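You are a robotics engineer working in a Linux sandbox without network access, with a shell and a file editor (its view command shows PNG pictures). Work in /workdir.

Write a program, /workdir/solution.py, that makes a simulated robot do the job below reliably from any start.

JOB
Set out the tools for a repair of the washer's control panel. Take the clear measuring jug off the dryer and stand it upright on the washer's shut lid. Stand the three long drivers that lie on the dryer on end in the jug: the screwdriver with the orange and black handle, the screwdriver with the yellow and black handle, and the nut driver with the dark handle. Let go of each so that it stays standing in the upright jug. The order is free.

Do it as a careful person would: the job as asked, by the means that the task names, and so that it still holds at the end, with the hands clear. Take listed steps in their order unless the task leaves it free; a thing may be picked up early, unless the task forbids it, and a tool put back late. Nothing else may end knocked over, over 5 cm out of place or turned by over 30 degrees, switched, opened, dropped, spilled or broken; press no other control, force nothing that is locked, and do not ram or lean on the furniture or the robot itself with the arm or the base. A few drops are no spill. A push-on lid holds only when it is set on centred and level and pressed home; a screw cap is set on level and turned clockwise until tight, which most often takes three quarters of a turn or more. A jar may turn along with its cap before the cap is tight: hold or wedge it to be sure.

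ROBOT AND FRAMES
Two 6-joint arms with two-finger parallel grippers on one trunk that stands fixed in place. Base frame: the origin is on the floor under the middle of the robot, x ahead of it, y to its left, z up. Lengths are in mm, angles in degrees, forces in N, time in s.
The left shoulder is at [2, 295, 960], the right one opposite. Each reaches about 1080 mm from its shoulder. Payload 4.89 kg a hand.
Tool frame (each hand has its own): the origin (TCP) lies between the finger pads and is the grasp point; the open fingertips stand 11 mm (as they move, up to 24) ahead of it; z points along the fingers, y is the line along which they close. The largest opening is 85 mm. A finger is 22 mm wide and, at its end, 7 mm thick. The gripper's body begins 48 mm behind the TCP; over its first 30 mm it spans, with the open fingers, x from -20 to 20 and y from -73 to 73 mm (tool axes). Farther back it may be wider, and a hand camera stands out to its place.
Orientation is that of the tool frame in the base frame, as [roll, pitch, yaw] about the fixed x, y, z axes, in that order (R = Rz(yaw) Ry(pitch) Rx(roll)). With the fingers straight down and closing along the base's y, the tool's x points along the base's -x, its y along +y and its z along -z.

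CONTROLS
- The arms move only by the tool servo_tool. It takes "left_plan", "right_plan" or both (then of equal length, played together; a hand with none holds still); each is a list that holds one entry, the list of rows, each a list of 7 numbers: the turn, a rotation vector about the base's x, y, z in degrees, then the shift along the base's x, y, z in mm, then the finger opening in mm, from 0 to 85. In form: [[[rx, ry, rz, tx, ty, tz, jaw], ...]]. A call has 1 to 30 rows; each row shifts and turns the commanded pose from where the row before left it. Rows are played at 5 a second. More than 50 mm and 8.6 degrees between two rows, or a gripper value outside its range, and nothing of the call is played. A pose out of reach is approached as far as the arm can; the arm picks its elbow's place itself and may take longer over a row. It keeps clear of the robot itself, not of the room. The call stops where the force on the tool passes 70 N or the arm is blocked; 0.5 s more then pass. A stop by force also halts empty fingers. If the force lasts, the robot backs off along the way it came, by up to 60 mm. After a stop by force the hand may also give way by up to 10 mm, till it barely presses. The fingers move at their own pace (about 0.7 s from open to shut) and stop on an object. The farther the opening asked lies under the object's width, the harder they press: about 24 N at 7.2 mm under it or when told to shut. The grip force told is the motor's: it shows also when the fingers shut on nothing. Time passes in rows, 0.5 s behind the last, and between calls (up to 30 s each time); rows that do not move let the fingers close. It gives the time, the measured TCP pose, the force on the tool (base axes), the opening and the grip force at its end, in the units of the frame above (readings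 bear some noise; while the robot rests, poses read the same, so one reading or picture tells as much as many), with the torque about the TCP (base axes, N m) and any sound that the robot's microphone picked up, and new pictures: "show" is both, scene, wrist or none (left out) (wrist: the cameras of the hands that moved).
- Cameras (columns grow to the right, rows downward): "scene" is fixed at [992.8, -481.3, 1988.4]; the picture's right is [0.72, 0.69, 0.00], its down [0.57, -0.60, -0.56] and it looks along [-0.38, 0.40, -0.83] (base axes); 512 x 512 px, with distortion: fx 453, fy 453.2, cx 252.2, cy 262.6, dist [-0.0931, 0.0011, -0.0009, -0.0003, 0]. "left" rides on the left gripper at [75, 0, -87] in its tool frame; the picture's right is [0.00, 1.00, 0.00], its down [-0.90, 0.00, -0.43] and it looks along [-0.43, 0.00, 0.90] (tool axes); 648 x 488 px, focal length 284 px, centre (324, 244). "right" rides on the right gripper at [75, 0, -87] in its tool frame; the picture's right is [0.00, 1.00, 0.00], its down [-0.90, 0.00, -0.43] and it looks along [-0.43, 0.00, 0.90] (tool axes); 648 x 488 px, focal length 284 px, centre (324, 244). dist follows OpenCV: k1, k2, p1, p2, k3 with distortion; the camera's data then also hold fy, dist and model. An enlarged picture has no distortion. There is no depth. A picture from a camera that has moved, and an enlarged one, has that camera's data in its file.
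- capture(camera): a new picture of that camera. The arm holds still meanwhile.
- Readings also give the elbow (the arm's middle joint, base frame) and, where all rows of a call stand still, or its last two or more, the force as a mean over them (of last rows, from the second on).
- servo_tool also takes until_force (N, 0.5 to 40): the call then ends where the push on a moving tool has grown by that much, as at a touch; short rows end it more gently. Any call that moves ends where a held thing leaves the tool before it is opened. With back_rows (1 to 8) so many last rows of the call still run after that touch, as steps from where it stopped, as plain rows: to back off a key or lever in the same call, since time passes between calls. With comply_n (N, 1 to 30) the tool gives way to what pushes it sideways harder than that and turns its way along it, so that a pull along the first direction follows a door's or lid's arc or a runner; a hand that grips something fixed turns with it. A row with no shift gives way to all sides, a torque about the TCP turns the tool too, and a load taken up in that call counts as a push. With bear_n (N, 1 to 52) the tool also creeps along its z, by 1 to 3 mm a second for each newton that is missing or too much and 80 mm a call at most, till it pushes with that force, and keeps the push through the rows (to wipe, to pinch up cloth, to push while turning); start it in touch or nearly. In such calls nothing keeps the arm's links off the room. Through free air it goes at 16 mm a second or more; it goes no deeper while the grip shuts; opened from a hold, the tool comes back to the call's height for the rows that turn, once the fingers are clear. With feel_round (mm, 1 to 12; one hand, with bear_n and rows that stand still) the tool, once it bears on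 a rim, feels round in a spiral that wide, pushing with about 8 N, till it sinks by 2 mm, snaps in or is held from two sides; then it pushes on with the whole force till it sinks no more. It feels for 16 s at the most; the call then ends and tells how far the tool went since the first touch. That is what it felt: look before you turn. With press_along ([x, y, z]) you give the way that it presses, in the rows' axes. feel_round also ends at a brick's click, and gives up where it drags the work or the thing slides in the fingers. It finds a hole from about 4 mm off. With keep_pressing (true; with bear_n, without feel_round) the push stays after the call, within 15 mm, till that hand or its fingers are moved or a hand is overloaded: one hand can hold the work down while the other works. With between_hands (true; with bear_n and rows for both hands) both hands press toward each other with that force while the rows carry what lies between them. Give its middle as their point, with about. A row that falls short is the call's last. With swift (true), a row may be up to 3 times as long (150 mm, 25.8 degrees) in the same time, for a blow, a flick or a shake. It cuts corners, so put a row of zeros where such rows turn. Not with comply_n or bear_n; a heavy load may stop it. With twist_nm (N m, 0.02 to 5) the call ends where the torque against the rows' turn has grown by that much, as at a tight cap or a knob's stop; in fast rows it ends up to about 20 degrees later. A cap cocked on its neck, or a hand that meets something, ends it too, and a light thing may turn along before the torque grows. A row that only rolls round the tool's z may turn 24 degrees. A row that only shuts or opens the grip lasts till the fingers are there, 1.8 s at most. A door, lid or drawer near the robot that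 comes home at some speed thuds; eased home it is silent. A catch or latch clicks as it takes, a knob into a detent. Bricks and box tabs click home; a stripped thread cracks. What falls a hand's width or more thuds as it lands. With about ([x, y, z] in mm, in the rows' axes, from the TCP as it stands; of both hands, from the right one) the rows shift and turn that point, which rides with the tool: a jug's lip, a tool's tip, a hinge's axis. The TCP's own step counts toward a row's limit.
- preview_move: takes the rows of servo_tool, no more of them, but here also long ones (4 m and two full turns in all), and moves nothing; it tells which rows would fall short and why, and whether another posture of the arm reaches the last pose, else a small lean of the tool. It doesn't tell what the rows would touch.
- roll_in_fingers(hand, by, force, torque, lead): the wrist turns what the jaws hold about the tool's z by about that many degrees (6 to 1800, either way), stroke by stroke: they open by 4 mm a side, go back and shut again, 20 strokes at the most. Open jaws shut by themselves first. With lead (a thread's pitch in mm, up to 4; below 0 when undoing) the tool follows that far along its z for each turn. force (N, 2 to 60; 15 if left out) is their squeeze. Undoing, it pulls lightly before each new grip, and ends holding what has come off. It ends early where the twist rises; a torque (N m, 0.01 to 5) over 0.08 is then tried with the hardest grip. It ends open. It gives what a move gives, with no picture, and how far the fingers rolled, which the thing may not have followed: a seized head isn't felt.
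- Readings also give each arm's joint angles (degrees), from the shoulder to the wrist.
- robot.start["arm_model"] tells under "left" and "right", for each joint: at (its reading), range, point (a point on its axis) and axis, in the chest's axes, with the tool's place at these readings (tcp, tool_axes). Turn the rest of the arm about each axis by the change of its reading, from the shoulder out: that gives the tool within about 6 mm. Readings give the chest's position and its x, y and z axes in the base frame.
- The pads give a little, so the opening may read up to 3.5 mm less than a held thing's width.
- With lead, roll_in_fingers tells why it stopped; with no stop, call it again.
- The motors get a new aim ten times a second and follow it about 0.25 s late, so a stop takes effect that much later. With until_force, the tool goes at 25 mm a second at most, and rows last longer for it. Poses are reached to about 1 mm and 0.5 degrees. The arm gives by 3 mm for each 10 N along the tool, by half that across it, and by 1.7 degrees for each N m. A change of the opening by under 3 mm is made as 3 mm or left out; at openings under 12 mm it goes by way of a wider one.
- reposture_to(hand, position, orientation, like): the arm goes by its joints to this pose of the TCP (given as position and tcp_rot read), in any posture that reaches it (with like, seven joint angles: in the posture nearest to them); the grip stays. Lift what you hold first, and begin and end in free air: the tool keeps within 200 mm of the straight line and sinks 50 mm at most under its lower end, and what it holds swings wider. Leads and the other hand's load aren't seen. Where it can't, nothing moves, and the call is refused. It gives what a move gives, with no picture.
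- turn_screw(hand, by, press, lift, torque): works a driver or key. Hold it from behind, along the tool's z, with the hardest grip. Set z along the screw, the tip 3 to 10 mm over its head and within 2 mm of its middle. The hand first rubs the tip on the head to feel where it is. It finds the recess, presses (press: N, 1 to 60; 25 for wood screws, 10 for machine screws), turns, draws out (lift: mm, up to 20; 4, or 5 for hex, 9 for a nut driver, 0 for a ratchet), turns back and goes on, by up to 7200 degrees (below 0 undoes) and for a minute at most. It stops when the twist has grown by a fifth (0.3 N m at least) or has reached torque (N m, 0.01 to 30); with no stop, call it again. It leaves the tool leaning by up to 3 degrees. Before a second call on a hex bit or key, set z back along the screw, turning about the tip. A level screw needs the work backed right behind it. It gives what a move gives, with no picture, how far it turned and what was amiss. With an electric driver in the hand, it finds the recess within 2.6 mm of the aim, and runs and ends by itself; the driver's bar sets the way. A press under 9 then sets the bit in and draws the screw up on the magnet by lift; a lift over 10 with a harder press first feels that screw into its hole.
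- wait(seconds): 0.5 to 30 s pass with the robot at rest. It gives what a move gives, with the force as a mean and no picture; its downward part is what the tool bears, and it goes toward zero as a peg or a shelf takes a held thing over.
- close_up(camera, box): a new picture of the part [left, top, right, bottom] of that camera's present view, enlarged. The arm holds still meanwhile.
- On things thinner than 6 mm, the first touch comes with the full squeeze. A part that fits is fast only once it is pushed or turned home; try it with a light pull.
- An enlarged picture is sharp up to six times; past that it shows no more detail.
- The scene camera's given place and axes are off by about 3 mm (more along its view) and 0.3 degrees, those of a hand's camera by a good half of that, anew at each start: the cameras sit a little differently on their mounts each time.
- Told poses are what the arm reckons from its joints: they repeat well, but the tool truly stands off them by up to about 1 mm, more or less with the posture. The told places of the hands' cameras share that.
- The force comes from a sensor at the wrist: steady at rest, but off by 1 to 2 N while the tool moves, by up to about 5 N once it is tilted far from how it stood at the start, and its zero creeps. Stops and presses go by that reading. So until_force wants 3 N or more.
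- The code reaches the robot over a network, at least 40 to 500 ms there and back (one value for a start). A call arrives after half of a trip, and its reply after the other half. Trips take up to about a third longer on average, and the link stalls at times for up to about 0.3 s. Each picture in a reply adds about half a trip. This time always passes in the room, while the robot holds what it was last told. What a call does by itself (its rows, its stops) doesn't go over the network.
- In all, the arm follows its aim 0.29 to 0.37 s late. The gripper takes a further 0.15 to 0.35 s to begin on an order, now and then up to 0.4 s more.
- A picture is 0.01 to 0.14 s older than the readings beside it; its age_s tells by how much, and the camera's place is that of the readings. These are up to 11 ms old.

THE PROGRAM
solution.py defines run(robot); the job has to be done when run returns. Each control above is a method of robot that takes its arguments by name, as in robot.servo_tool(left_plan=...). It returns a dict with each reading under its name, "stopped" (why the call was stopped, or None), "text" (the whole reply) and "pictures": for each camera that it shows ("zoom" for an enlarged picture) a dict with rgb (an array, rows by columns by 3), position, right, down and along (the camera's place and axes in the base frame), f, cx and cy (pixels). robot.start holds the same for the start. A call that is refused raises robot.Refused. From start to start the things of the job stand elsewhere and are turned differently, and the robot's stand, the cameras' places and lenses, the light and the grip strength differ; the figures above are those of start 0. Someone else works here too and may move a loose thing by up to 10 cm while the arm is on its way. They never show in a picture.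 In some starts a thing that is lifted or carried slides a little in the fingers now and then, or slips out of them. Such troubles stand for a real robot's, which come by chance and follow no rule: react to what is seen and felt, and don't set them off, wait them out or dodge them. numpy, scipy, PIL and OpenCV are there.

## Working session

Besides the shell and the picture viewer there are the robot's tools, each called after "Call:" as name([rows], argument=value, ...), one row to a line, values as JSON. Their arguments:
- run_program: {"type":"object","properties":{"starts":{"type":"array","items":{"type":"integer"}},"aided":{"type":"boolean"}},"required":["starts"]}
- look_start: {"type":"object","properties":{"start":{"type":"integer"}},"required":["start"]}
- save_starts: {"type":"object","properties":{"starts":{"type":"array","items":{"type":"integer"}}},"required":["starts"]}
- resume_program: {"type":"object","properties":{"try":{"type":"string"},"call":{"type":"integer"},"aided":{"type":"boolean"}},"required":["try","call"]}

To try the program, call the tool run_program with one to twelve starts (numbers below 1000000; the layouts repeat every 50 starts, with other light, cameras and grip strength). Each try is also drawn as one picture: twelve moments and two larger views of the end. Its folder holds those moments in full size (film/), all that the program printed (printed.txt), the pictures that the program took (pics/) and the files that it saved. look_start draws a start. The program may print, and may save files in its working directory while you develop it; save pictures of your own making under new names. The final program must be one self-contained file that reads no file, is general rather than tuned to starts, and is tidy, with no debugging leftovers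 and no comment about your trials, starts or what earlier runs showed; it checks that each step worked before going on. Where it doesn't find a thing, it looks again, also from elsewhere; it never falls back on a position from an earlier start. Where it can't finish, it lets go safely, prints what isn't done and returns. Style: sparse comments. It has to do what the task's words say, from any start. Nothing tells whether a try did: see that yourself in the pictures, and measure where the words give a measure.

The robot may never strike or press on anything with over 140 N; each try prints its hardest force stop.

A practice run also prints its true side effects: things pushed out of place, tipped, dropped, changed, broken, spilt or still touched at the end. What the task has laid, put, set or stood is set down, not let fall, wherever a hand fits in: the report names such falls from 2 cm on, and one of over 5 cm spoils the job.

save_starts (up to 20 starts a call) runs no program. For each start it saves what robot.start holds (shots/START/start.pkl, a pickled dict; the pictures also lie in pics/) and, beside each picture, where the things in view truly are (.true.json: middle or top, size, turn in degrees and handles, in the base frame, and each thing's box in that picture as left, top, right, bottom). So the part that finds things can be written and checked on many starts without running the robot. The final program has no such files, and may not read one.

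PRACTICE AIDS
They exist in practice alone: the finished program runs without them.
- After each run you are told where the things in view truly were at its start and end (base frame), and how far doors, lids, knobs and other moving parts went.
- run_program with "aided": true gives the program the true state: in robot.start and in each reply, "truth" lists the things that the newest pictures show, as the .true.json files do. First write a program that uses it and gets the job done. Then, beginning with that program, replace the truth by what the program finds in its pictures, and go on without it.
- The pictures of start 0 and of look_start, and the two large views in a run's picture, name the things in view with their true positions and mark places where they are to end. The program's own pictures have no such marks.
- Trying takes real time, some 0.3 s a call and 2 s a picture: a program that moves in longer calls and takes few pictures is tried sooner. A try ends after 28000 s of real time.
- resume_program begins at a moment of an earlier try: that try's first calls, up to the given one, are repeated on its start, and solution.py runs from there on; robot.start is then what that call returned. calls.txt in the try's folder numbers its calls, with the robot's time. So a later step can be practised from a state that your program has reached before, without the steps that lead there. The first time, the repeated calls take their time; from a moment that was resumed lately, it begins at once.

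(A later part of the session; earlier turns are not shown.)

```bash
cd /workdir/dev && cat p2_plan.py
```

```text
# ---------------------------------------------------------------- planning

JUG_JAW, DRIVER_JAW, RELEASE_JAW = 50.0, 60.0, 48.0
APPROACH, JUG_LIFT, DRIVER_LIFT, BALANCE = 110.0, 56.0, 48.0, 70.0


def joined(*parts):
    return np.concatenate([b[0] for b in parts]), np.concatenate([b[1] for b in parts])


def carried(thing, pose):
    points, radii = thing.balls()
    return pose.local(points), radii


def rim_grasp(jug, where, sense, pitch, camera):
    """One finger inside and one outside the wall, pointing down and along it."""
    out, along = heading(where), sense * heading(where + 90)
    rise = unit(UP + out * (JUG_RIM - JUG_FOOT) / JUG_H)
    z = -np.cos(np.radians(pitch)) * rise + np.sin(np.radians(pitch)) * along
    pads = jug.foot + (JUG_RIM - 3) * out + JUG_H * UP - 21 * rise
    return Pose(pads - 5 * z, frame(z, camera * along))


def jug_spots(arm, machines):
    """Places on the lid, from the farthest in that is easy to reach to its near corner."""
    corner = machines.lid + [LID[0] + 115, LID[2] + 100, 0]
    spots = [corner + t * (machines.lid - corner) for t in np.linspace(1, 0, 11)]
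    return [s for s in spots[:-1] if flat(s - ARM_BASE) < 890] + spots[-1:]


def plan_jug(arm, jug, machines, others, goal):
    """The best grasp of the jug and a low way to the goal."""
    hand, options = hand_balls(JUG_JAW), []
    for off, side, sense, pitch, camera in product((55, 70, 85, 100, 115, 128), (-1, 1), (-1, 1),
                                                   (15, 25, 33, 40, 47, 55), (-1, 1)):
        grasp = rim_grasp(jug, jug.yaw + side * off, sense, pitch, camera)
        ends = [grasp.backed(APPROACH), grasp, grasp.moved(JUG_LIFT * UP)]
        slack = arm.slack(ends, [machines])
        if slack > 0:
            gap = min(clearance(ends[:2], hand, [machines] + others), clearance(ends[:2], hand, [jug]) + 6)
            if gap > 8:
                options.append((min(gap, 22) + min(slack, 12) - abs(off - 88) / 5 - pitch / 4 - 4 * camera, grasp))
    for _, grasp in sorted(options, key=lambda o: -o[0]):
        load = joined(hand_balls(5), carried(jug, grasp))
        foot = grasp.local(jug.foot)
        lifted = grasp.moved((DRYER_Z + JUG_LIFT - jug.foot[2]) * UP if jug.foot[2] < LID_Z - 5 else 25 * UP)
        away = lifted.moved([-np.clip(jug.foot[0] - machines.lid[0] - 130, 0, 110), 0, 0])
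        for off in (0, -15, 15, -30, 30, -45, 45):
            spin = wrap(bearing(goal - arm.base) + off - bearing(grasp.R[:, 2]))
            down = grasp.turned(turn(UP, spin), jug.foot).moved(goal - jug.foot)
            above = down.moved([0, 0, lifted.p[2] - down.p[2]])
            path = line(lifted, away, 20) + line(away, above, 24, foot, spin)
            if arm.slack([lifted] + path + [down, down.backed(APPROACH)], [machines]) > 3 and \
                    clearance(path, load, [machines]) > min(10, clearance([lifted], load, [machines]) - 1):
                return grasp, lifted, path, down
    return None


def driver_grasp(driver, at, tilt, camera=1, roll=0.0):
    """Across the handle, the fingers leaning towards the tip by tilt and the camera on the tip's side (1) or not."""
    along = heading(driver.yaw)
    z = turn(along, roll) @ (np.sin(np.radians(tilt)) * along - np.cos(np.radians(tilt)) * UP)
    R = frame(z, camera * along)
    top = driver.butt[2] - 17.5
    lowest = fingertip(32) * -z[2] + 11 * abs(R[2, 0]) + 22 * abs(R[2, 1])
    point = driver.at(at)
    return Pose(point - z * (top + 3.0 + lowest - point[2]) / -z[2], R)


def pick_gap(arm, grasp, machines, others):
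    """Room for the hand on its way to a lying driver, or -1 where the arm can't go."""
    ends = [grasp.backed(APPROACH), grasp.backed(40), grasp]
    if arm.slack(ends + [grasp.moved((DRIVER_LIFT + 18) * UP)], [machines]) <= 0:
        return -1.0
    points, radii = hand_balls(DRIVER_JAW)
    body = points[:, 2] < -45
    if clearance(ends, (points[body], radii[body]), [machines]) < 12:
        return -1.0
    return clearance(ends, (points, radii), others)


def standing_grasp(arm, driver, machines, others, room=7.0):
    """A grasp near the butt from which the driver can be stood in the jug."""
    for tilt in (43, 36, 29):
        grasp = driver_grasp(driver, 31, tilt)
        if pick_gap(arm, grasp, machines, others) > room:
            return grasp
    return None


def hand_for(held, goal, azimuth):
    """The hand's pose, pointing towards azimuth, that puts the held driver at the goal."""
    R = frame(goal.axis, heading(azimuth)) @ frame(held.axis, UP).T
    return Pose(goal.tip - R @ held.tip, R)


def leaning(kind, jug, towards, back, aside, share):
    """A driver with its tip on the jug's floor, leaning by a share of the way to the rim."""
    depth = JUG_H - JUG_FLOOR
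    reach = np.sqrt((JUG_RIM - 3) ** 2 - aside ** 2) + back
    lean = share * (np.arctan2(reach, depth) - np.arcsin(19.5 / np.hypot(reach, depth)))
    up = np.cos(lean) * UP + np.sin(lean) * heading(towards)
    tip = jug.foot + JUG_FLOOR * UP - back * heading(towards) + aside * heading(towards + 90)
    return Driver(kind, tip + LENGTH[kind] * up, -up)


def entry_length(goal):
    return (JUG_H + 22) / -goal.axis[2]


def insertions(arm, held, jug, standing, machines, tried=()):
    """Ways to stand the held driver in the jug, best first: (goal, the hand's pose there)."""
    ahead = bearing(jug.foot - arm.base)
    hand, (points, radii) = hand_balls(RELEASE_JAW), held.balls()
    options = []
    for towards, back, aside, share in product(range(-165, 181, 15), (22, 8), (0, -14, 14), (1.0, 0.5)):
        goal = leaning(held.kind, jug, ahead + towards, back, aside, share)
        if any(flat(goal.tip - t.tip) < 12 and flat(goal.butt - t.butt) < 30 for t in tried):
            continue
        way = np.concatenate([goal.balls()[0] - s * goal.axis for s in (0, 50, 100, entry_length(goal))])
        gap = min([(o.distance(way) - np.tile(radii, 4)).min() for o in standing], default=20.0)
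        merit = min(gap, 12) * 1.5 + 70 * share + back / 8 - abs(aside) / 7
        if len(standing) < 2:
            merit -= abs(abs(towards) - 62) / 5
        if gap > -4:
            options.append((merit, goal))
    ranked = []
    for merit, goal in sorted(options, key=lambda o: -o[0]):
        if len(ranked) > 150:
            break
        for off in (0, -18, 18, -36, 36, -54, 54):
            final = hand_for(held, goal, ahead + off)
            ends = [final.moved(-goal.axis * 90), final, final.backed(40), final.backed(90)]
            slack = arm.slack(ends, [machines])
            if slack > 0:
                gap = min(clearance(ends, hand, standing + [machines]), clearance(ends, hand, [jug]) + 4)
                if gap > 2:
                    ranked.append((merit + min(gap, 18) * 1.5 + min(slack, 8) - abs(off) / 9, goal, final))
    return [(goal, final) for _, goal, final in sorted(ranked, key=lambda o: -o[0])]


def entry_poses(arm, held, goal, final):
    """The hand's poses with the tip just over the rim and half way down, tilted back where reach is short."""
    mouth = final.moved(-goal.axis * entry_length(goal))
    tip = mouth.place(held.tip)
    sideways = np.cross(final.R[:, 2], UP)
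    for tilt in (0, 8, 16, 24, 32, 40):
        over = mouth.turned(turn(sideways, tilt), tip)
        path = line(over, final.moved(-goal.axis * 80), 14, held.tip)
        if arm.slack([over] + path) > 2:
            return over, path + line(path[-1], final.moved(-goal.axis * 14), 12)
    return None, None


def way_up(arm, start, held, over, obstacles, wide=False):
    """From a level driver beside the jug to one with its tip over the mouth."""
    load, middle = joined(hand_balls(32), held.balls()), held.at(BALANCE)
    here, there = start.place(middle), over.place(middle)
    need = min(12.0, clearance([start, over], load, obstacles) - 1)
    choices = product((70, 110, 150), (0.0, -0.3), (0.2, 0.5, 0.8)) if wide else product((0, 35, 70), (0.4, 0.15), (0.8, 0.95, 0.6))
    for extra, along, share in choices:
        beside = np.r_[(here + along * (there - here))[:2], there[2] + extra - 10]
        knots = [(share, beside)] + [(1.0, there + extra * UP)] * (extra > 0)
        path = arm.guided(start, over, middle, knots)
        if arm.slack([start] + path, obstacles) > 0 and clearance(path, load, obstacles) > need:
            return path
    return None


def level_pose(pose, held, middle, yaw):
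    """The hand moved and turned about the vertical so that the driver's middle and yaw are as given."""
    turned = pose.turned(turn(UP, yaw - bearing(pose.R @ held.axis)), pose.p)
    return turned.moved(middle - turned.place(held.at(BALANCE)))


def level_way(arm, start, held, keys, machines, obstacles):
    """A way on to the key poses that keeps the driver level, and turns it only well inside a machine's top."""
    load, middle = joined(hand_balls(32), held.balls()), held.at(BALANCE)
    need = min(8.0, clearance([start, keys[-1]], load, obstacles + [machines]) - 1)
    here, there = start.place(middle), keys[0].place(middle)
    extent = LID if machines.inside(there, WASHER) > 0 else DRYER
    spots = [machines.lid + [x, y, there[2] - LID_Z] for x in extent[0] + np.array([85, 150, 220])
             for y in np.linspace(extent[2] + 90, extent[3] - 90, 5)]
    spots.sort(key=lambda s: flat(s - here) + flat(s - there))
    spin = wrap(bearing(keys[0].R @ held.axis) - bearing(start.R @ held.axis))
    onward = [q for a, b in zip(keys, keys[1:]) for q in line(a, b, 30)]
    if arm.slack(keys + onward[::-1], obstacles + [machines]) <= 0 or \
            clearance(keys + onward, load, obstacles + [machines]) < need:
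        return None
    roll = arm.solve([start, keys[0]])[0][:, 5]
    total = min((spin, spin - 360, spin + 360), key=lambda a: abs(a * arm.mirror[1] + roll[1] - roll[0]))
    for spot in [None] + spots:
        first = start.moved((machines.within(np.r_[here[:2], there[2]], extent, 70) if spot is None else spot) - here)
        second = first if spot is None else first.turned(turn(UP, total), spot)
        legs = [(start, first, 0.0), (first, keys[0], total)] if spot is None else \
            [(start, first, 0.0), (first, second, total), (second, keys[0], 0.0)]
        path = [q for a, b, angle in legs for q in line(a, b, 30, middle, angle)]
        if arm.slack([start] + path, obstacles + [machines]) > 0 and clearance(path, load, obstacles + [machines]) > need:
            return path + onward
    return None


def ways_to_jug(arm, start, held, jug, machines, obstacles):
    """Level ways to the jug's side; the gap between the machines is crossed lengthwise, tip first."""
    here = start.place(held.at(BALANCE))
    if here[1] > machines.lid[1] + WASHER[2]:
        yield [start]
    for yaw, dx in ((112, -35), (68, 55), (90, 110), (90, 0), (112, 0), (68, 10), (90, -100), (68, 100), (112, -70), (125, -40)):
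        keys = [np.array([jug.foot[0] + dx, machines.lid[1] + y, max(here[2], DRYER_Z + 13 + DRIVER_LIFT)])
                for y in (DRYER[3] - 60, WASHER[2] + 30)]
        poses = [level_pose(start, held, key, yaw) for key in keys]
        if clearance(poses[1:], held.balls(), [jug]) > 18 and keys[0][0] > machines.lid[0] + DRYER[0] + 60:
            path = level_way(arm, start, held, poses, machines, obstacles)
            if path:
                yield path


def entries(arm, held, jug, standing, machines, tried=(), count=6):
    """The best ways into the jug: (goal, the hand's pose there, its pose over the mouth, the way down)."""
    found = []
    for goal, final in insertions(arm, held, jug, standing, machines, tried):
        over, down = entry_poses(arm, held, goal, final)
        alike = sum(flat(goal.butt - other.butt) < 35 for other, *_ in found)
        if over and alike < 2 and clearance(down, held.balls(), standing) > -4:
            found.append((goal, final, over, down))
            if len(found) == count:
                break
    return found


def plan_carry(arm, start, held, jug, standing, machines, others, tried=()):
    """From a lifted driver to one over the jug's mouth: (goal, the hand's pose there, level way, way up, way down)."""
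    ways_in = entries(arm, held, jug, standing, machines, tried)
    levels = sorted(ways_to_jug(arm, start, held, jug, machines, others), key=len) if ways_in else []
    for wide, starts in ((False, levels), (True, levels), (True, [[start]])):
        for (goal, final, over, down), level in product(ways_in, starts):
            up = way_up(arm, level[-1], held, over, [machines] + others, wide)
            if up:
                return goal, final, level, up, down
    return None


def shifting_grasps(arm, driver, machines, others):
    """Grasps near the driver's centre of mass, for laying it down elsewhere."""
    options = []
    for at, tilt, camera, roll in product((62, 40), (0, -14, 14, -28, 28, -42, 42), (1, -1), (0, -13, 13)):
        if tilt * camera > -30:
            grasp = driver_grasp(driver, at, tilt, camera, roll)
            gap = pick_gap(arm, grasp, machines, others)
            if gap > 0:
                slack = arm.slack([grasp.moved(60 * UP)])
                options.append((min(gap, 14) * 2 + min(slack, 10) - abs(tilt) / 7 - abs(roll) + at / 5, grasp))
    return [grasp for _, grasp in sorted(options, key=lambda o: -o[0])]


def plan_shift(arm, taker, driver, machines, others):
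    """How the arm lays a driver where the taker has a good grasp of it: (grasp, lifted, way, down)."""
    here, places = driver.at(BALANCE), []
    for extent, top in ((DRYER, DRYER_Z), (LID, LID_Z)):
        crossing = (here[1] > machines.lid[1] + WASHER[2] - 30) != (top == LID_Z)
        for dx, dy, yaw in product(np.arange(extent[0] + 80, extent[1] - 80, 50), np.arange(extent[2] + 70, extent[3] - 60, 50),
                                   range(60, 151, 15)):
            x, y, _ = machines.lid + [dx, dy, 0] - BALANCE * heading(yaw)
            goal = Driver.lying(driver.kind, x, y, yaw, top)
            points = goal.balls()[0]
            if machines.inside(points[:5], extent).min() > 55 and machines.inside(points, extent).min() > 10 and \
                    all(o.distance(points).min() > 35 for o in others):
                cost = flat(goal.at(BALANCE) - here) + abs(wrap(yaw - driver.yaw)) + abs(yaw - 90) + 400 * crossing
                places.append((cost, goal))
    grasps, goals = shifting_grasps(arm, driver, machines, others)[:10], 0
    for _, goal in sorted(places, key=lambda o: o[0]) if grasps else []:
        retake = driver_grasp(goal, 31, 43)
        if taker.slack([retake.moved(70 * UP), retake.backed(APPROACH)]) < 12 or pick_gap(taker, retake, machines, others) < 25:
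            continue
        for grasp in grasps:
            held = driver.held_by(grasp)
            down = level_pose(grasp, held, goal.at(BALANCE), goal.yaw)
            if pick_gap(arm, down, machines, others) > 15:
                lifted = grasp.moved((DRIVER_LIFT + max(0.0, min(down.p[2] - grasp.p[2], 20.0))) * UP)
                above = down.moved([0, 0, lifted.p[2] - down.p[2]])
                path = level_way(arm, lifted, held, [above], machines, others)
                if path:
                    return grasp, lifted, path, down
        goals += 1
        if goals == 60:
            break
    return None
```

```bash
cd /workdir/dev && cat p3_vision.py
```

```text
# ---------------------------------------------------------------- seeing

def ramp(values, low, high):
    return np.clip((values - low) / (high - low), 0, 1)


class View:
    """A picture with its camera; what the robot's balls cover in it counts as unseen."""

    def __init__(self, picture, robot):
        self.rgb = np.asarray(picture["rgb"], np.float32)
        self.eye = np.array(picture["position"], float)
        self.axes = np.array([picture[k] for k in ("right", "down", "along")], float).T
        self.focal = np.array([picture["f"], picture.get("fy", picture["f"])], float)
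        self.centre = np.array([picture["cx"], picture["cy"]], float) - 0.5
        self.dist = np.array(picture.get("dist", np.zeros(5)), float)
        self.size = self.rgb.shape[1::-1]
        centres = robot[0] - self.eye
        reach = (centres ** 2).sum(1) - robot[1] ** 2
        ahead = (centres @ self.axes[:, 2] > 0) & (reach > 0)
        covered = (self.rays(4) @ centres[ahead].T > np.sqrt(reach[ahead])).any(-1)
        self.free = cv2.resize(cv2.erode(np.float32(~covered), np.ones((3, 3))), self.size)
        self.maps = {}

    def rays(self, step):
        u, v = np.meshgrid(*[np.arange(step / 2 - 0.5, n, step) for n in self.size])
        bent = (np.stack([u, v], -1) - self.centre) / self.focal
        true = cv2.undistortPoints(bent.reshape(-1, 1, 2), np.eye(3), self.dist).reshape(bent.shape)
        return unit(np.dstack([true, np.ones(u.shape)]) @ self.axes.T)

    def project(self, points):
        d = np.float32(points - self.eye) @ np.float32(self.axes)
        depth = np.maximum(d[..., 2], 1e-3)
        x, y = np.clip(d[..., 0] / depth, -1.7, 1.7), np.clip(d[..., 1] / depth, -1.4, 1.4)
        if self.dist.any():
            k1, k2, p1, p2, k3 = np.float32(self.dist)
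            r = np.minimum(x * x + y * y, 2.6)
            gain = 1 + r * (k1 + r * (k2 + r * k3))
            x, y = x * gain + 2 * p1 * x * y + p2 * (r + 2 * x * x), y * gain + p1 * (r + 2 * y * y) + 2 * p2 * x * y
        return np.stack([x, y], -1) * np.float32(self.focal) + np.float32(self.centre)

    def read(self, image, pixels):
        rows = pixels.reshape(len(pixels), -1, 2)
        return cv2.remap(image, rows, None, cv2.INTER_LINEAR).reshape(pixels.shape[:-1] + image.shape[2:])

    def shows(self, points):
        return self.read(self.free, self.project(np.reshape(points, (1, -1, 3))))[0] > 0.5

    def paints(self, machines):
        """Maps of orange, of yellow, of black and of log light, measured against the white tops."""
        if "paints" not in self.maps:
            tops = machines.spots(20)
            tops = tops[self.shows(tops)]
            white = np.median(self.read(self.rgb, self.project(tops[None]))[0], 0) if len(tops) > 30 else \
                np.full(3, np.percentile(self.rgb, 85))
            r, g, b = np.moveaxis((self.rgb + 1) / np.float32(white + 1), -1, 0)
            light = np.maximum(np.maximum(r, g), b)
            strength, hue = (r - b) / light, (g - b) / (np.abs(r - b) + 0.01)
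            vivid = ramp(strength, 0.18, 0.5) * ramp(r, 0.35, 0.6)
            self.maps["paints"] = np.dstack([vivid * ramp(np.abs(hue - 0.32), 0.22, 0.1), vivid * ramp(np.abs(hue - 0.74), 0.24, 0.12),
                                             ramp(light, 0.66, 0.38) * ramp(np.abs(strength), 0.55, 0.3), np.log(light + 0.05)])
        return self.maps["paints"]

    def edges(self, curves, blur):
        """Per piece of the curves: the steps of light and of green from left to right, of light along it, and its length."""
        if blur not in self.maps:
            light = np.log(self.rgb + 12)
            planes = [cv2.GaussianBlur(p, (0, 0), b) for p, b in ((light.mean(2), blur), (light @ np.float32([-0.6, 1, -0.4]), blur + 0.6))]
            slopes = [cv2.Sobel(p, -1, dx, 1 - dx) * b * 0.31 for p, b in zip(planes, (blur, blur + 0.6)) for dx in (1, 0)]
            self.maps[blur] = np.dstack(slopes) * self.free[..., None]
        pixels = self.project(curves)
        step = pixels[..., 1:, :] - pixels[..., :-1, :]
        length = np.hypot(step[..., 0], step[..., 1]) + 1e-6
        g = self.read(self.maps[blur], (pixels[..., 1:, :] + pixels[..., :-1, :]) / 2)
        tx, ty = step[..., 0] / length, step[..., 1] / length
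        return g[..., 1] * tx - g[..., 0] * ty, g[..., 3] * tx - g[..., 2] * ty, g[..., 0] * tx + g[..., 1] * ty, length


def climb(score, start, spread, rounds=12, count=110):
    """Climbs a score of many parameter rows at once; returns the best row and its score."""
    random = np.random.default_rng(0)
    best, shape = np.array(start, float), np.diag(np.array(spread, float))
    for _ in range(rounds):
        rows = np.vstack([best, best + random.standard_normal((count, len(best))) @ shape.T])
        values = score(rows)
        order = np.argsort(-values)[:count // 9]
        steps, best = rows[order] - best, rows[order[0]]
        shape = np.linalg.cholesky(0.55 * steps.T @ steps / len(order) + 0.25 * shape @ shape.T)
    return best, float(values.max())


def peaks(score, rows, apart, count):
    """The best rows that differ from each other by more than `apart` in some parameter."""
    values = np.concatenate([score(part) for part in np.array_split(rows, len(rows) // 1500 + 1)])
    found = []
    while len(found) < count and values.max() > -np.inf:
        found.append(rows[values.argmax()])
        values[(np.abs(rows - found[-1]) <= apart).all(1)] = -np.inf
    return found


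def grid(*ranges):
    return np.stack(np.meshgrid(*[np.arange(*r, dtype=float) for r in ranges]), -1).reshape(-1, len(ranges))


def find_machines(views):
    """Fits the edges of the two white tops and of the lid; returns the machines and how well they fit."""
    def edge(x0, y0, x1, y1, z=DRYER_Z - 3):
        return np.linspace([x0, y0, z], [x1, y1, z], 21)[1:-1]
    curves = [edge(LID[0], LID[2], LID[0], -110, LID_Z), edge(LID[0], 110, LID[0], LID[3], LID_Z),
              edge(DRYER[0] + 5, DRYER[2], DRYER[0] + 5, DRYER[3])]
    for x0, x1, y0, y1 in (DRYER, WASHER):
        curves += [edge(x1, y0, x0, y0), edge(x0, y1, x1, y1), edge(x1, y1, x1, y0), edge(x1 + 9, y0, x1 + 9, y1)]
    curves, size = np.array(curves), np.array([0.25, 0.25, 0.4] + [0.4, 0.4, 0.12, 0.12] * 2)[:, None]

    def score(rows, blur):
        total = 0.0
        for view in views:
            step, _, along, _ = view.edges(curves + np.c_[rows, 0 * rows[:, 0]][:, None, None], blur)
            total += (np.tanh(step / size) - 0.5 * np.tanh(np.abs(along) / size)).mean((1, 2))
        return total
    seeds = peaks(lambda rows: score(rows, 2.5), grid((540, 900, 7), (100, 760, 7)), 25, 5)
    best, fit = max((climb(lambda rows: score(rows, 1.5), s, (5, 5), 6, 45) for s in seeds), key=lambda o: o[1])
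    return Machines(np.r_[best, LID_Z]), fit


def jug_outline(eye, feet):
    """For jugs at these feet: the outline with the inside on its left, the near rim and the far foot."""
    d = eye - feet
    wall = JUG_FOOT + (JUG_RIM - JUG_FOOT) * d[:, 2] / JUG_H
    half = np.degrees(np.arccos(np.minimum(wall / np.hypot(d[:, 0], d[:, 1]), 0.999)))[:, None]
    near = np.degrees(np.arctan2(d[:, 1], d[:, 0]))[:, None]
    t, one = np.linspace(0, 1, 17), np.ones(17)

    def curve(angle, z):
        radius = JUG_FOOT + (JUG_RIM - JUG_FOOT) * z / JUG_H
        return feet[:, None] + radius[:, None] * heading(near + angle) + z[:, None] * UP
    front, back = half * (2 * t - 1), half + (360 - 2 * half) * t
    return np.stack([curve(front, 1.5 * one), curve(half * one, 8 + (JUG_H - 14) * t), curve(-half * one, JUG_H - 6 - (JUG_H - 14) * t),
                     curve(back, (JUG_H - 1) * one), curve(front, (JUG_H - 1) * one), curve(back, 3 * one)], 1)


def handle_outline(eye, feet, yaws):
    """Both edges of the jug's handle, each with the inside on its left."""
    spine = np.r_[[[63, 133], [70, 133], [79, 133], [87, 131], [93, 125]], np.linspace([95, 117], [92, 29], 8)]
    out, side = heading(yaws)[:, None], heading(yaws + 90)[:, None]
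    points = feet[:, None] + spine[:, :1] * out + spine[:, 1:] * UP
    normal = unit(np.cross(points - eye, np.gradient(points, axis=1)))
    offset = normal * (4.9 + 6.6 * np.abs((normal * side).sum(-1, keepdims=True)))
    return np.stack([points + offset, (points - offset)[:, ::-1]], 1)


def glass_edges(view, curves, blur):
    """How much each piece looks like the edge of tinted clear plastic, and like any faint edge; and its length."""
    light, green, along, length = view.edges(curves, blur)
    faint = np.tanh(np.abs(light) / 0.07) - 0.8 * np.tanh(np.abs(along) / 0.07)
    return 0.5 * faint + 0.3 * np.tanh(light / 0.07) - 0.7 * np.tanh(green / 0.008), faint, length


def find_jug(views, machines, near=None, reach=130.0):
    """The upright jug that fits the views best, on either machine or near a point; and how well it fits."""
    def feet(rows):
        points = np.c_[rows[:, :2], 0 * rows[:, 0]]
        return points + np.outer(np.maximum(machines.top(points), DRYER_Z), UP)

    def body(rows, blur=1.0):
        total = 0.0
        for view in views:
            tinted, faint, length = glass_edges(view, jug_outline(view.eye, feet(rows)), blur)
            value = np.concatenate([tinted[:, :4], 0.5 * faint[:, 4:]], 1)
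            total += (value * length).sum((1, 2)) / (length[:, :4].sum((1, 2)) + 40)
        return total / len(views)

    def handle(rows, blur=1.0):
        total = 0.0
        for view in views:
            tinted, _, length = glass_edges(view, handle_outline(view.eye, feet(rows), rows[:, 2]), blur)
            one, other = tinted[:, 0], tinted[:, 1, ::-1]
            total += ((np.minimum(one, other) + 0.15 * (one + other)) * length[:, 0]).sum(1) / (length[:, 0].sum(1) + 15)
        return total / len(views)

    rows = machines.lid[:2] + grid((WASHER[0] + 20, DRYER[1] - 40, 7), (DRYER[2] + 20, WASHER[3] - 20, 7))
    if near is not None:
        rows = near[:2] + grid((-reach, reach + 1, 4), (-reach, reach + 1, 4))
    rows = rows[np.any([v.shows(feet(rows) + 60 * UP) for v in views], 0)]
    if not len(rows):
        return None, 0.0
    seeds = peaks(lambda r: body(r, 2.2), rows, 14, 6)
    spot, fit = max((climb(body, s, (4, 4), 6, 45) for s in seeds), key=lambda o: o[1])
    turns = np.c_[np.tile(spot, (180, 1)), np.arange(0, 360, 2.0)]
    seeds = peaks(handle, turns, 12, 3)
    best, _ = max((climb(lambda r: body(r) + 0.4 * handle(r), s, (1, 1, 2.5), 6, 45) for s in seeds), key=lambda o: o[1])
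    return Jug(feet(best[None])[0], wrap(best[2])), fit, handle(best[None])[0]


def driver_fit(view, machines, kind, butts, axes):
    """How well drivers at these places match a view: the handle's outline, its colour bands, the shaft and the tip."""
    size, length = HANDLE[kind], LENGTH[kind]
    paint, paints = ("orange", "yellow", "dark").index(kind), view.paints(machines)
    butts, axes = np.float32(butts)[:, None], np.float32(axes)[:, None]

    def station(mm):
        points = butts + np.float32(mm)[:, None] * axes
        ray = unit(points - np.float32(view.eye))
        across = unit(np.cross(axes, ray))
        return points, np.cross(ray, across), across

    def look(points):
        pixels = view.project(points)
        return view.read(paints, pixels), view.read(view.free, pixels)

    share = np.array([0.21, 0.3, 0.39, 0.48, 0.57, 0.66, 0.73, 0.86, 0.92])
    radius = np.interp(share, (0.15, 0.5, 0.62, 0.72, 0.79, 0.86, 0.93), (16.2, 16, 15, 13.2, 11.8, 12.6, 13))
    rim = [(10, 10, 6, a, paint) for a in (110, 140, 180, -140, -110)] + [(size - 7, 7, 6, a, paint) for a in (-60, -25, 25, 60)]
    rim += [(s * size, r, 0, a, paint if s > 0.8 else 2) for s, r in zip(share, radius) for a in (-90, 90)]
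    mm, ball, disc, angle, channel = np.array(rim).T
    points, along, across = station(mm)
    out = np.cos(np.radians(angle))[:, None] * along + np.sin(np.radians(angle))[:, None] * across
    points = points + ball[:, None] * out + disc[:, None] * unit(out - (out * axes).sum(-1, keepdims=True) * axes + 1e-6)
    seen, free = look(points[:, :, None] + out[:, :, None] * np.array([-4.5, -1.4, 1.4, 4.0])[:, None])
    step = 0.5 * np.tanh(np.abs(seen[..., 2, 3] - seen[..., 1, 3]) / 0.25) + 0.5 * np.tanh(np.abs(seen[..., 3, 3] - seen[..., 0, 3]) / 0.4)
    step *= 0.45 + 0.55 * ramp(seen[..., 3, 3], -1.1, -0.7)
    black = (seen[..., :2, 2].mean(-1) * (0.25 + step) - 0.3 - seen[..., 0, :2].sum(-1)) * free.min(-1)
    outline = np.where(channel == 2, black, 1.4 * seen[..., :2, paint].mean(-1) - seen[..., 2:, paint].mean(-1) - 0.3)
    weight = np.where((mm < 0.2 * size) | (mm > 0.8 * size), 1.6, 1.0)
    total = (outline * weight).sum(1) / weight.sum()

    if paint < 2:
        points, along, across = station([0.15 * size + d for d in (-5, -1.6, 1.6, 5)] + [0.79 * size - d for d in (-5, -1.6, 1.6, 5)])
        front = np.cross(axes, across)
        sides = 0.7 * front[:, :, None] + 0.7 * across[:, :, None] * np.array([-1, 1])[:, None]
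        seen, _ = look(points[:, :, None] + np.repeat([16, 12], 4)[:, None, None] * sides)
        total = 0.75 * total + 0.25 * ((seen[..., paint] - seen[..., 2]).mean(-1) * np.tile([1, 1, -1, -1], 2)).mean(1)

    mm = np.r_[np.linspace(size + 8, length - 14, 9), length - 7, length - 2, length + 3, length + 8]
    radius = np.where(mm > length - 20, 6.5, 3.8) if paint == 2 else np.full(len(mm), 3.0)
    points, _, across = station(mm)
    offsets = np.c_[np.outer(radius, [-0.6, 0, 0.6]), -radius - 2.6, radius + 2.6]
    seen, free = look(points[:, :, None] + offsets[..., None] * across[:, :, None])
    core, beside = seen[..., :3, 3], seen[..., 3:, 3]
    ridge = np.maximum(beside.min(-1) - core.min(-1), core.max(-1) - beside.max(-1))
    ridge = np.tanh(np.maximum(ridge, 0) / 0.25) * free.min(-1) * (0.35 + 0.65 * ramp(beside.min(-1), -1.1, -0.7))
    return 0.65 * total + 0.35 * ridge @ np.r_[np.ones(11), -1, -1] / 11


def resting(kind, machines, rows):
    """Butts and axes of lying drivers, from the handle's x, y, the yaw, and what is added to the height and the slope."""
    middle, along = np.c_[rows[:, :2], 0 * rows[:, 0]], heading(rows[:, 2])
    mm = np.array([-20, 0, 20, 60, 90, 120, LENGTH[kind] - 52])
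    tops = machines.top(middle[:, None] + mm[:, None] * along[:, None])
    middle[:, 2] = np.maximum(tops[:, :3].max(1), DRYER_Z) + 15 + rows[:, 3]
    slope = np.maximum(((tops[:, 3:] + (7 if kind == "dark" else 4) - middle[:, 2:]) / mm[3:]).max(1), -0.06)
    axes = unit(along + np.outer(slope + rows[:, 4], UP))
    return middle - 50 * axes, axes


def borne(machines, butts, axes):
    """From 0 to 1: whether something lies under the driver on both sides of its centre of mass."""
    points = butts[:, None] + np.array([10, 35, 60, 80, 55, 80, 130, 190])[:, None] * axes[:, None]
    inside = np.maximum(machines.inside(points, DRYER), machines.inside(points, WASHER))
    return ramp(np.minimum(inside[:, :4].max(1), inside[:, 4:].max(1)), -16, -4)


def find_lying(views, machines, kind, near=None, reach=130.0):
    """Places where this driver may lie on the machines, best first, with how well each fits."""
    def score(rows):
        rows = np.c_[rows, np.zeros((len(rows), 5 - rows.shape[1]))]
        butts, axes = resting(kind, machines, rows)
        fits = [driver_fit(v, machines, kind, butts, axes) for v in views]
        unusual = 0.1 * np.tanh((rows[:, 3:] / [9, 0.12]) ** 2).sum(1) + 0.4 * (1 - borne(machines, butts, axes))
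        return 0.5 * (np.max(fits, 0) + np.mean(fits, 0)) - unusual

    spots = machines.spots(7, 45) + 15 * UP
    if near is not None:
        spots = spots[np.hypot(*(spots - near)[:, :2].T) < reach]
    likely = np.zeros(len(spots))
    for view in views if len(spots) else []:
        pixels = view.project(spots[:, None, None] + np.array([6, 40])[:, None, None] * heading(np.arange(0, 360, 22.5)))
        seen = view.read(view.paints(machines), pixels)
        black = (seen[:, 0, :, 2] * view.read(view.free, pixels[:, 0])).mean(1)
        around = 1 - seen[:, 1, :, 2].mean(1) if kind == "dark" else seen[:, 1, :, list(LENGTH).index(kind)].max(1)
        likely = np.maximum(likely, black * (0.15 + around))
    likely *= ramp(np.maximum(machines.inside(spots, DRYER), machines.inside(spots, WASHER)), -60, 0)
    spots = spots[np.argsort(-likely)[:min(160, (likely > 0.15).sum())]]
    if not len(spots):
        return []
    rows = np.c_[np.repeat(spots[:, :2], 30, 0), np.tile(np.arange(0, 360, 12.0), len(spots))]
    fits = [climb(score, np.r_[s, 0, 0], (5, 5, 5, 0.5, 0.005), 6, 63) for s in peaks(score, rows, (20, 20, 40), 6)]
    fits = [climb(score, row, (3, 3, 1.2, 2, 0.03)) for row, _ in sorted(fits, key=lambda o: -o[1])[:3]]
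    return [(Driver(kind, *[a[0] for a in resting(kind, machines, row[None])]), fit) for row, fit in sorted(fits, key=lambda o: -o[1])]
```

```bash
cd /workdir/dev && cat exec_aided.py; cat vlib.py data.py truthlib.py
```

```text
import json
def look_from(point, target, up_hint):
    R = frame(target - point, up_hint) @ turn([0, 1, 0], 8)
    return Pose(point - R @ [75, 0, -87], R)

def project(pic, P):
    d = np.asarray(P, float) - pic['position']
    z = d @ pic['along']; x = d @ pic['right'] / z; y = d @ pic['down'] / z
    return np.stack([pic['f']*x + pic['cx'], pic.get('fy', pic['f'])*y + pic['cy']], -1)

def note_(*a):
    with open('notes.txt','a') as f: print(*a,file=f)

def run(robot):
    np.set_printoptions(suppress=True, precision=1)
    LOG = []
    try: run2(robot, LOG)
    finally: json.dump(LOG, open('log.json', 'w'))

def run2(robot, LOG):
    rd = dict(robot.start); R, L = Arm(robot, 'right', rd), Arm(robot, 'left', rd)
    T = true_things(rd['truth']); M = T['machines']; raw = {t['name']: t for t in rd['truth']}; last = dict(rd['pictures'])
    def note(r):
        T.update(true_things(r['truth'])); raw.update({t['name']: t for t in r['truth']})
    def keep(tag, cam, r, key):
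        note(r); p = r['pictures'][key]
        LOG.append(dict(tag=tag, cam=cam, key=key, position=list(p['position']), cx=p['cx'], f=p['f'], age=p['age_s'], truth=list(raw.values()), seen=[t['name'] for t in r['truth']],
                        **{s: [rd[s + '_position'], rd[s + '_tcp_rot'], rd[s + '_grip_width']] for s in ('left', 'right')}))
    def snap(tag, *cams):
        for c in cams:
            r = robot.capture(camera=c); keep(tag, c, r, c); last[c] = r['pictures'][c]
    def zoom(tag, cam, point, size):
        p = last[cam]; u, v = project(p, point); h = size * p['f'] / ((point - p['position']) @ p['along'])
        H, W = p['rgb'].shape[:2]
        box = [int(max(u - h, 0)), int(max(v - h, 0)), int(min(u + h, W)), int(min(v + h, H))]
        if box[2] > box[0] + 20 and box[3] > box[1] + 20: keep(tag, cam, robot.close_up(camera=cam, box=box), 'zoom')
    def show(tag, a=R, st=None):
        note(rd)
        (print if st or 'lost' in tag else note_)(tag, 't', rd['t'], 'stop', st and st[:150], 'w', a.width, 'F', a.force, [l for l in rd['text'].split('\n') if not l.startswith(('left', 'right', 'chest', 't:', 'stopped'))])
        return st
    def travel(a, goal, jaw, obst):
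        start = a.pose
        for up in (0, 60, 120, 180):
            k = [start, start.moved(up * UP - 0.4 * up * unit((start.p - a.base) * [1, 1, 0])), goal.moved(up * UP - 0.4 * up * unit((goal.p - a.base) * [1, 1, 0])), goal]
            if np.isnan(a.solve(k)[0]).any(): continue
            path = [q for u, v in zip(k, k[1:]) for q in a.sweep(u, v)]
            if clearance(path, hand_balls(85), obst) > min(30, clearance([start, goal], hand_balls(85), obst) - 3):
                st = a.play(path, jaw)
                if st: show('travel', a, st)
                note(rd); return
        raise Trouble('no way')
    def obst(skip=None):
        return [T[k] for k in ('jug', 'soap', *LENGTH) if k in T and k != skip]
    def where():
        return {n: np.array(t['centre']) for n, t in raw.items()}
    seen = where()
    def moved(tag, *but):
        now = where()
        for n in now:
            if n in seen and np.linalg.norm(now[n] - seen[n]) > 6 and not any(b == KIND.get(n) or b in n for b in but):
                print('!!MOVED', tag, n, seen[n], now[n], raw[n].get('yaw'), raw[n].get('tilt'), 'tcp', R.pose.p, rd['t'])
        seen.update(now)
    def carry(tag, path, name):
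        """play in parts and watch the thing in the tool frame"""
        note(rd); ref = R.pose.local(raw[name]['centre'])
        for i in range(0, len(path), 8):
            st = R.play(path[i:i + 8]); note(rd)
            now = R.pose.local(raw[name]['centre'])
            if st or np.linalg.norm(now - ref) > 3.5:
                print('!!SLID', tag, name, i, len(path), now - ref, raw[name]['centre'], raw[name]['tilt'], 'tcp', R.pose.p); show(tag, R, st); ref = now
                snap('slid', 'right', 'left')
                if st or R.width < 1.5: return False
        return True
    travel(L, Pose(np.array([500., 420, 1360]), aim(0, 15)), 85, [M]); snap('survey', 'left')
    travel(R, Pose(np.array([500., -250, 1360]), aim(0, 15)), 85, [M]); snap('survey', 'right', 'scene'); moved('survey')
    def overview():
        travel(R, Pose(np.array([M.lid[0] - 185, M.lid[1] - 735, 1400]), aim(0, 13)), 85, [M] + obst()); snap('overview', 'right'); moved('overview')
    overview()
    travel(R, Pose(np.array([M.lid[0] - 30, M.lid[1] - 680, 1350]), aim(0, 24)), 85, [M]); snap('back', 'right'); moved('back')
    zoom('jugzoom', 'right', T['jug'].foot + 70 * UP, 130); zoom('jugzoom', 'scene', T['jug'].foot + 70 * UP, 130)
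    goal = jug_spots(R, M)[0]
    eye = goal + [-90, 330, 420]
    travel(L, look_from(eye, goal + 130 * UP, eye - goal), 85, [M]); snap('empty', 'left')
    for attempt in range(6):
        J = T['jug']
        if T['jug_tilt'] > 10: print('JUG FELL'); return
        if M.inside(J.foot, LID) > 55: break
        grasp, lifted, path, down = plan_jug(R, J, M, obst('jug'), goal)
        travel(R, grasp.backed(APPROACH), JUG_JAW, [M] + obst()); snap('prejug', 'right'); moved('prejug')
        if flat(T['jug'].foot - J.foot) > 4: continue
        st = R.play(line(R.pose, grasp, 12), until_force=8); note(rd); moved('injug')
        if st or flat(T['jug'].foot - J.foot) > 8:
            show('in', R, st); R.play(line(R.pose, R.pose.backed(APPROACH), 15)); continue
        snap('atjug', 'right'); R.grip(0, 4); show('shut jug'); snap('shutjug', 'right')
        if carry('jug', line(R.pose, lifted, 10) + path, 'measuring jug'):
            snap('jugheld', 'right', 'left')
            R.play(line(R.pose, down.moved(14 * UP), 6))
            st = R.play(line(R.pose, down.moved(-10 * UP), 1.2), until_force=4); note_('dz', R.pose.p - down.p, bool(st))
        R.grip(JUG_JAW)
        R.play(line(R.pose, R.pose.backed(APPROACH), 15)); snap('jugset', 'right', 'left'); note_(T['jug'], T['jug_tilt']); moved('jugset', 'jug')
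        zoom('jugsetzoom', 'left', T['jug'].foot + 90 * UP, 170)
    standing = []
    for k in LENGTH:
        name = [n for n in KIND if KIND[n] == k][0]
        for attempt in range(12):
            oth = obst(k); D = T[k]
            g = standing_grasp(R, D, M, oth); ps = None
            if g is None:
                ps = plan_shift(R, R, D, M, oth); g = ps[0]
            travel(R, g.backed(APPROACH), DRIVER_JAW, [M] + obst()); snap('pre_' + k, 'right'); moved('pre ' + k)
            if flat(T[k].butt - D.butt) > 4: continue
            R.play(line(R.pose, g.backed(25), 20))
            st = R.play(line(R.pose, g, 5), until_force=8); note(rd); moved('in ' + k)
            if st or flat(T[k].butt - D.butt) > 8:
                show('in', R, st); R.play(line(R.pose, R.pose.backed(APPROACH), 15)); continue
            snap('at_' + k, 'right'); R.grip(0, 4); show('shut ' + k)
            held = D.held_by(g); lift = line(R.pose, g.moved(DRIVER_LIFT * UP), 10)
            def lost():
                R.grip(DRIVER_JAW); R.play(line(R.pose, R.pose.backed(60), 20)); moved('lost'); overview(); snap('lost', 'left', 'scene')
            if ps:
                if not carry('shift', lift + ps[2], name): lost(); continue
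                R.play(line(R.pose, ps[3].moved(8 * UP), 10))
                R.play(line(R.pose, ps[3].moved(-3 * UP), 1.2), until_force=4); note_('shift dz', R.pose.p - ps[3].p)
                R.grip(DRIVER_JAW); R.play(line(R.pose, R.pose.backed(APPROACH), 20)); snap('shifted_' + k, 'right'); moved('shifted', k); continue
            if not carry('lift', lift, name): lost(); continue
            snap('lifted_' + k, 'right')
            G, final, lw, up, dn = plan_carry(R, R.pose, held, T['jug'], [T[s] for s in standing], M, oth)
            if not carry('level', lw, name): lost(); continue
            snap('wait_' + k, 'right'); moved('wait', k)
            if not carry('up', up, name): lost(); continue
            snap('mouth_' + k, 'right', 'left'); moved('mouth', k)
            if not carry('down', dn, name): lost(); continue
            st = R.play(line(R.pose, final.moved(G.axis * 12), 1.2), until_force=3.5); note_('short', round((final.p - R.pose.p) @ G.axis, 1), bool(st))
            snap('bottom_' + k, 'left')
            R.grip(RELEASE_JAW, 4); show('open')
            R.play(line(R.pose, R.pose.backed(90), 12)); snap('stood_' + k, 'right', 'left'); moved('stood', k)
            zoom('stoodzoom_' + k, 'left', T['jug'].foot + 110 * UP, 170)
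            standing.append(k)
            note_('   plan lean', round(np.degrees(np.arccos(-G.axis[2]))), round(bearing(-G.axis)), 'is', [(s, round(np.degrees(np.arccos(-T[s].axis[2]))), round(bearing(-T[s].axis))) for s in standing], T['jug'].foot, T['jug_tilt'])
            break
        if k == 'orange': overview()
    overview(); snap('end', 'left', 'scene')
for f in ('p1_core.py','p2_plan.py','p3_vision.py','truthlib.py'): exec(open('/workdir/dev/'+f).read())
from data import *
import time,sys
np.set_printoptions(suppress=True,precision=1,linewidth=200)
def P(x): return Pose(np.array(x[0],float),Rotation.from_euler('xyz',x[1],degrees=True).as_matrix())
def robot_of(e):
    parts=[]
    for s in ('left','right'):
        q=P(e[s]); b=hand_balls(e[s][2]); parts.append((q.place(b[0]),b[1]))
        l=Arm(None,s,{}).solve([q])[1][0]
        if not np.isnan(l).any(): parts.append((l,np.full(len(l),62.)))
    return joined(*parts)
def V(e): return View(load(e['path']),robot_of(e))
import json, glob, os, numpy as np
from io_ import load
def run_log(run):
    """log entries with their picture paths"""
    log=json.load(open(f'{run}/log.json')); metas=[]
    for f in sorted(glob.glob(f'{run}/pics/*.json')):
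        if f.endswith('.true.json') or os.path.basename(f).startswith('000'): continue
        metas.append(f[:-5])
    i=0
    for e in log:
        while i<len(metas):
            m=json.load(open(metas[i]+'.json')); i+=1
            if metas[i-1].endswith(e['key']) and abs(m['cx']-e['cx'])<0.6 and np.allclose(m['position'],e['position'],atol=0.3):
                e['path']=metas[i-1]; break
    return [e for e in log if 'path' in e]
def all_runs():
    return sorted(r for r in glob.glob('/workdir/runs/0*_start*') if os.path.exists(r+'/log.json') and os.path.basename(r)[:3] in ('005','008','009','010'))
KIND = {'cross screwdriver': 'orange', 'flat screwdriver': 'yellow', 'nut driver': 'dark'}
def true_things(things):
    out = {}
    for t in things:
        c = np.array(t['centre'], float)
        if t['name'] == 'washer lid': out['machines'] = Machines(np.array([c[0], c[1] + 1, LID_Z]))
        elif t['name'] == 'measuring jug':
            f = c - 14 * heading(t['yaw']); f[2] = t['foot_top_z'][0]; out['jug'] = Jug(f, t['yaw']); out['jug_tilt'] = t['tilt']
        elif t['name'] in KIND:
            k = KIND[t['name']]
            if t['foot_top_z'][1] - t['foot_top_z'][0] < 50:
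                b = c - LENGTH[k] / 2 * heading(t['yaw']); out[k] = Driver.lying(k, b[0], b[1], t['yaw'], DRYER_Z if c[2] < 997 else c[2] - 15)
            else:
                a = unit(c - t['handles'][0]); out[k] = Driver(k, c - a * LENGTH[k] / 2, a)
        elif 'soap' in t['name']:
            h = heading(t['yaw']); out['soap'] = Clutter(c - 20 * h, c + 20 * h, 34)
    return out
```

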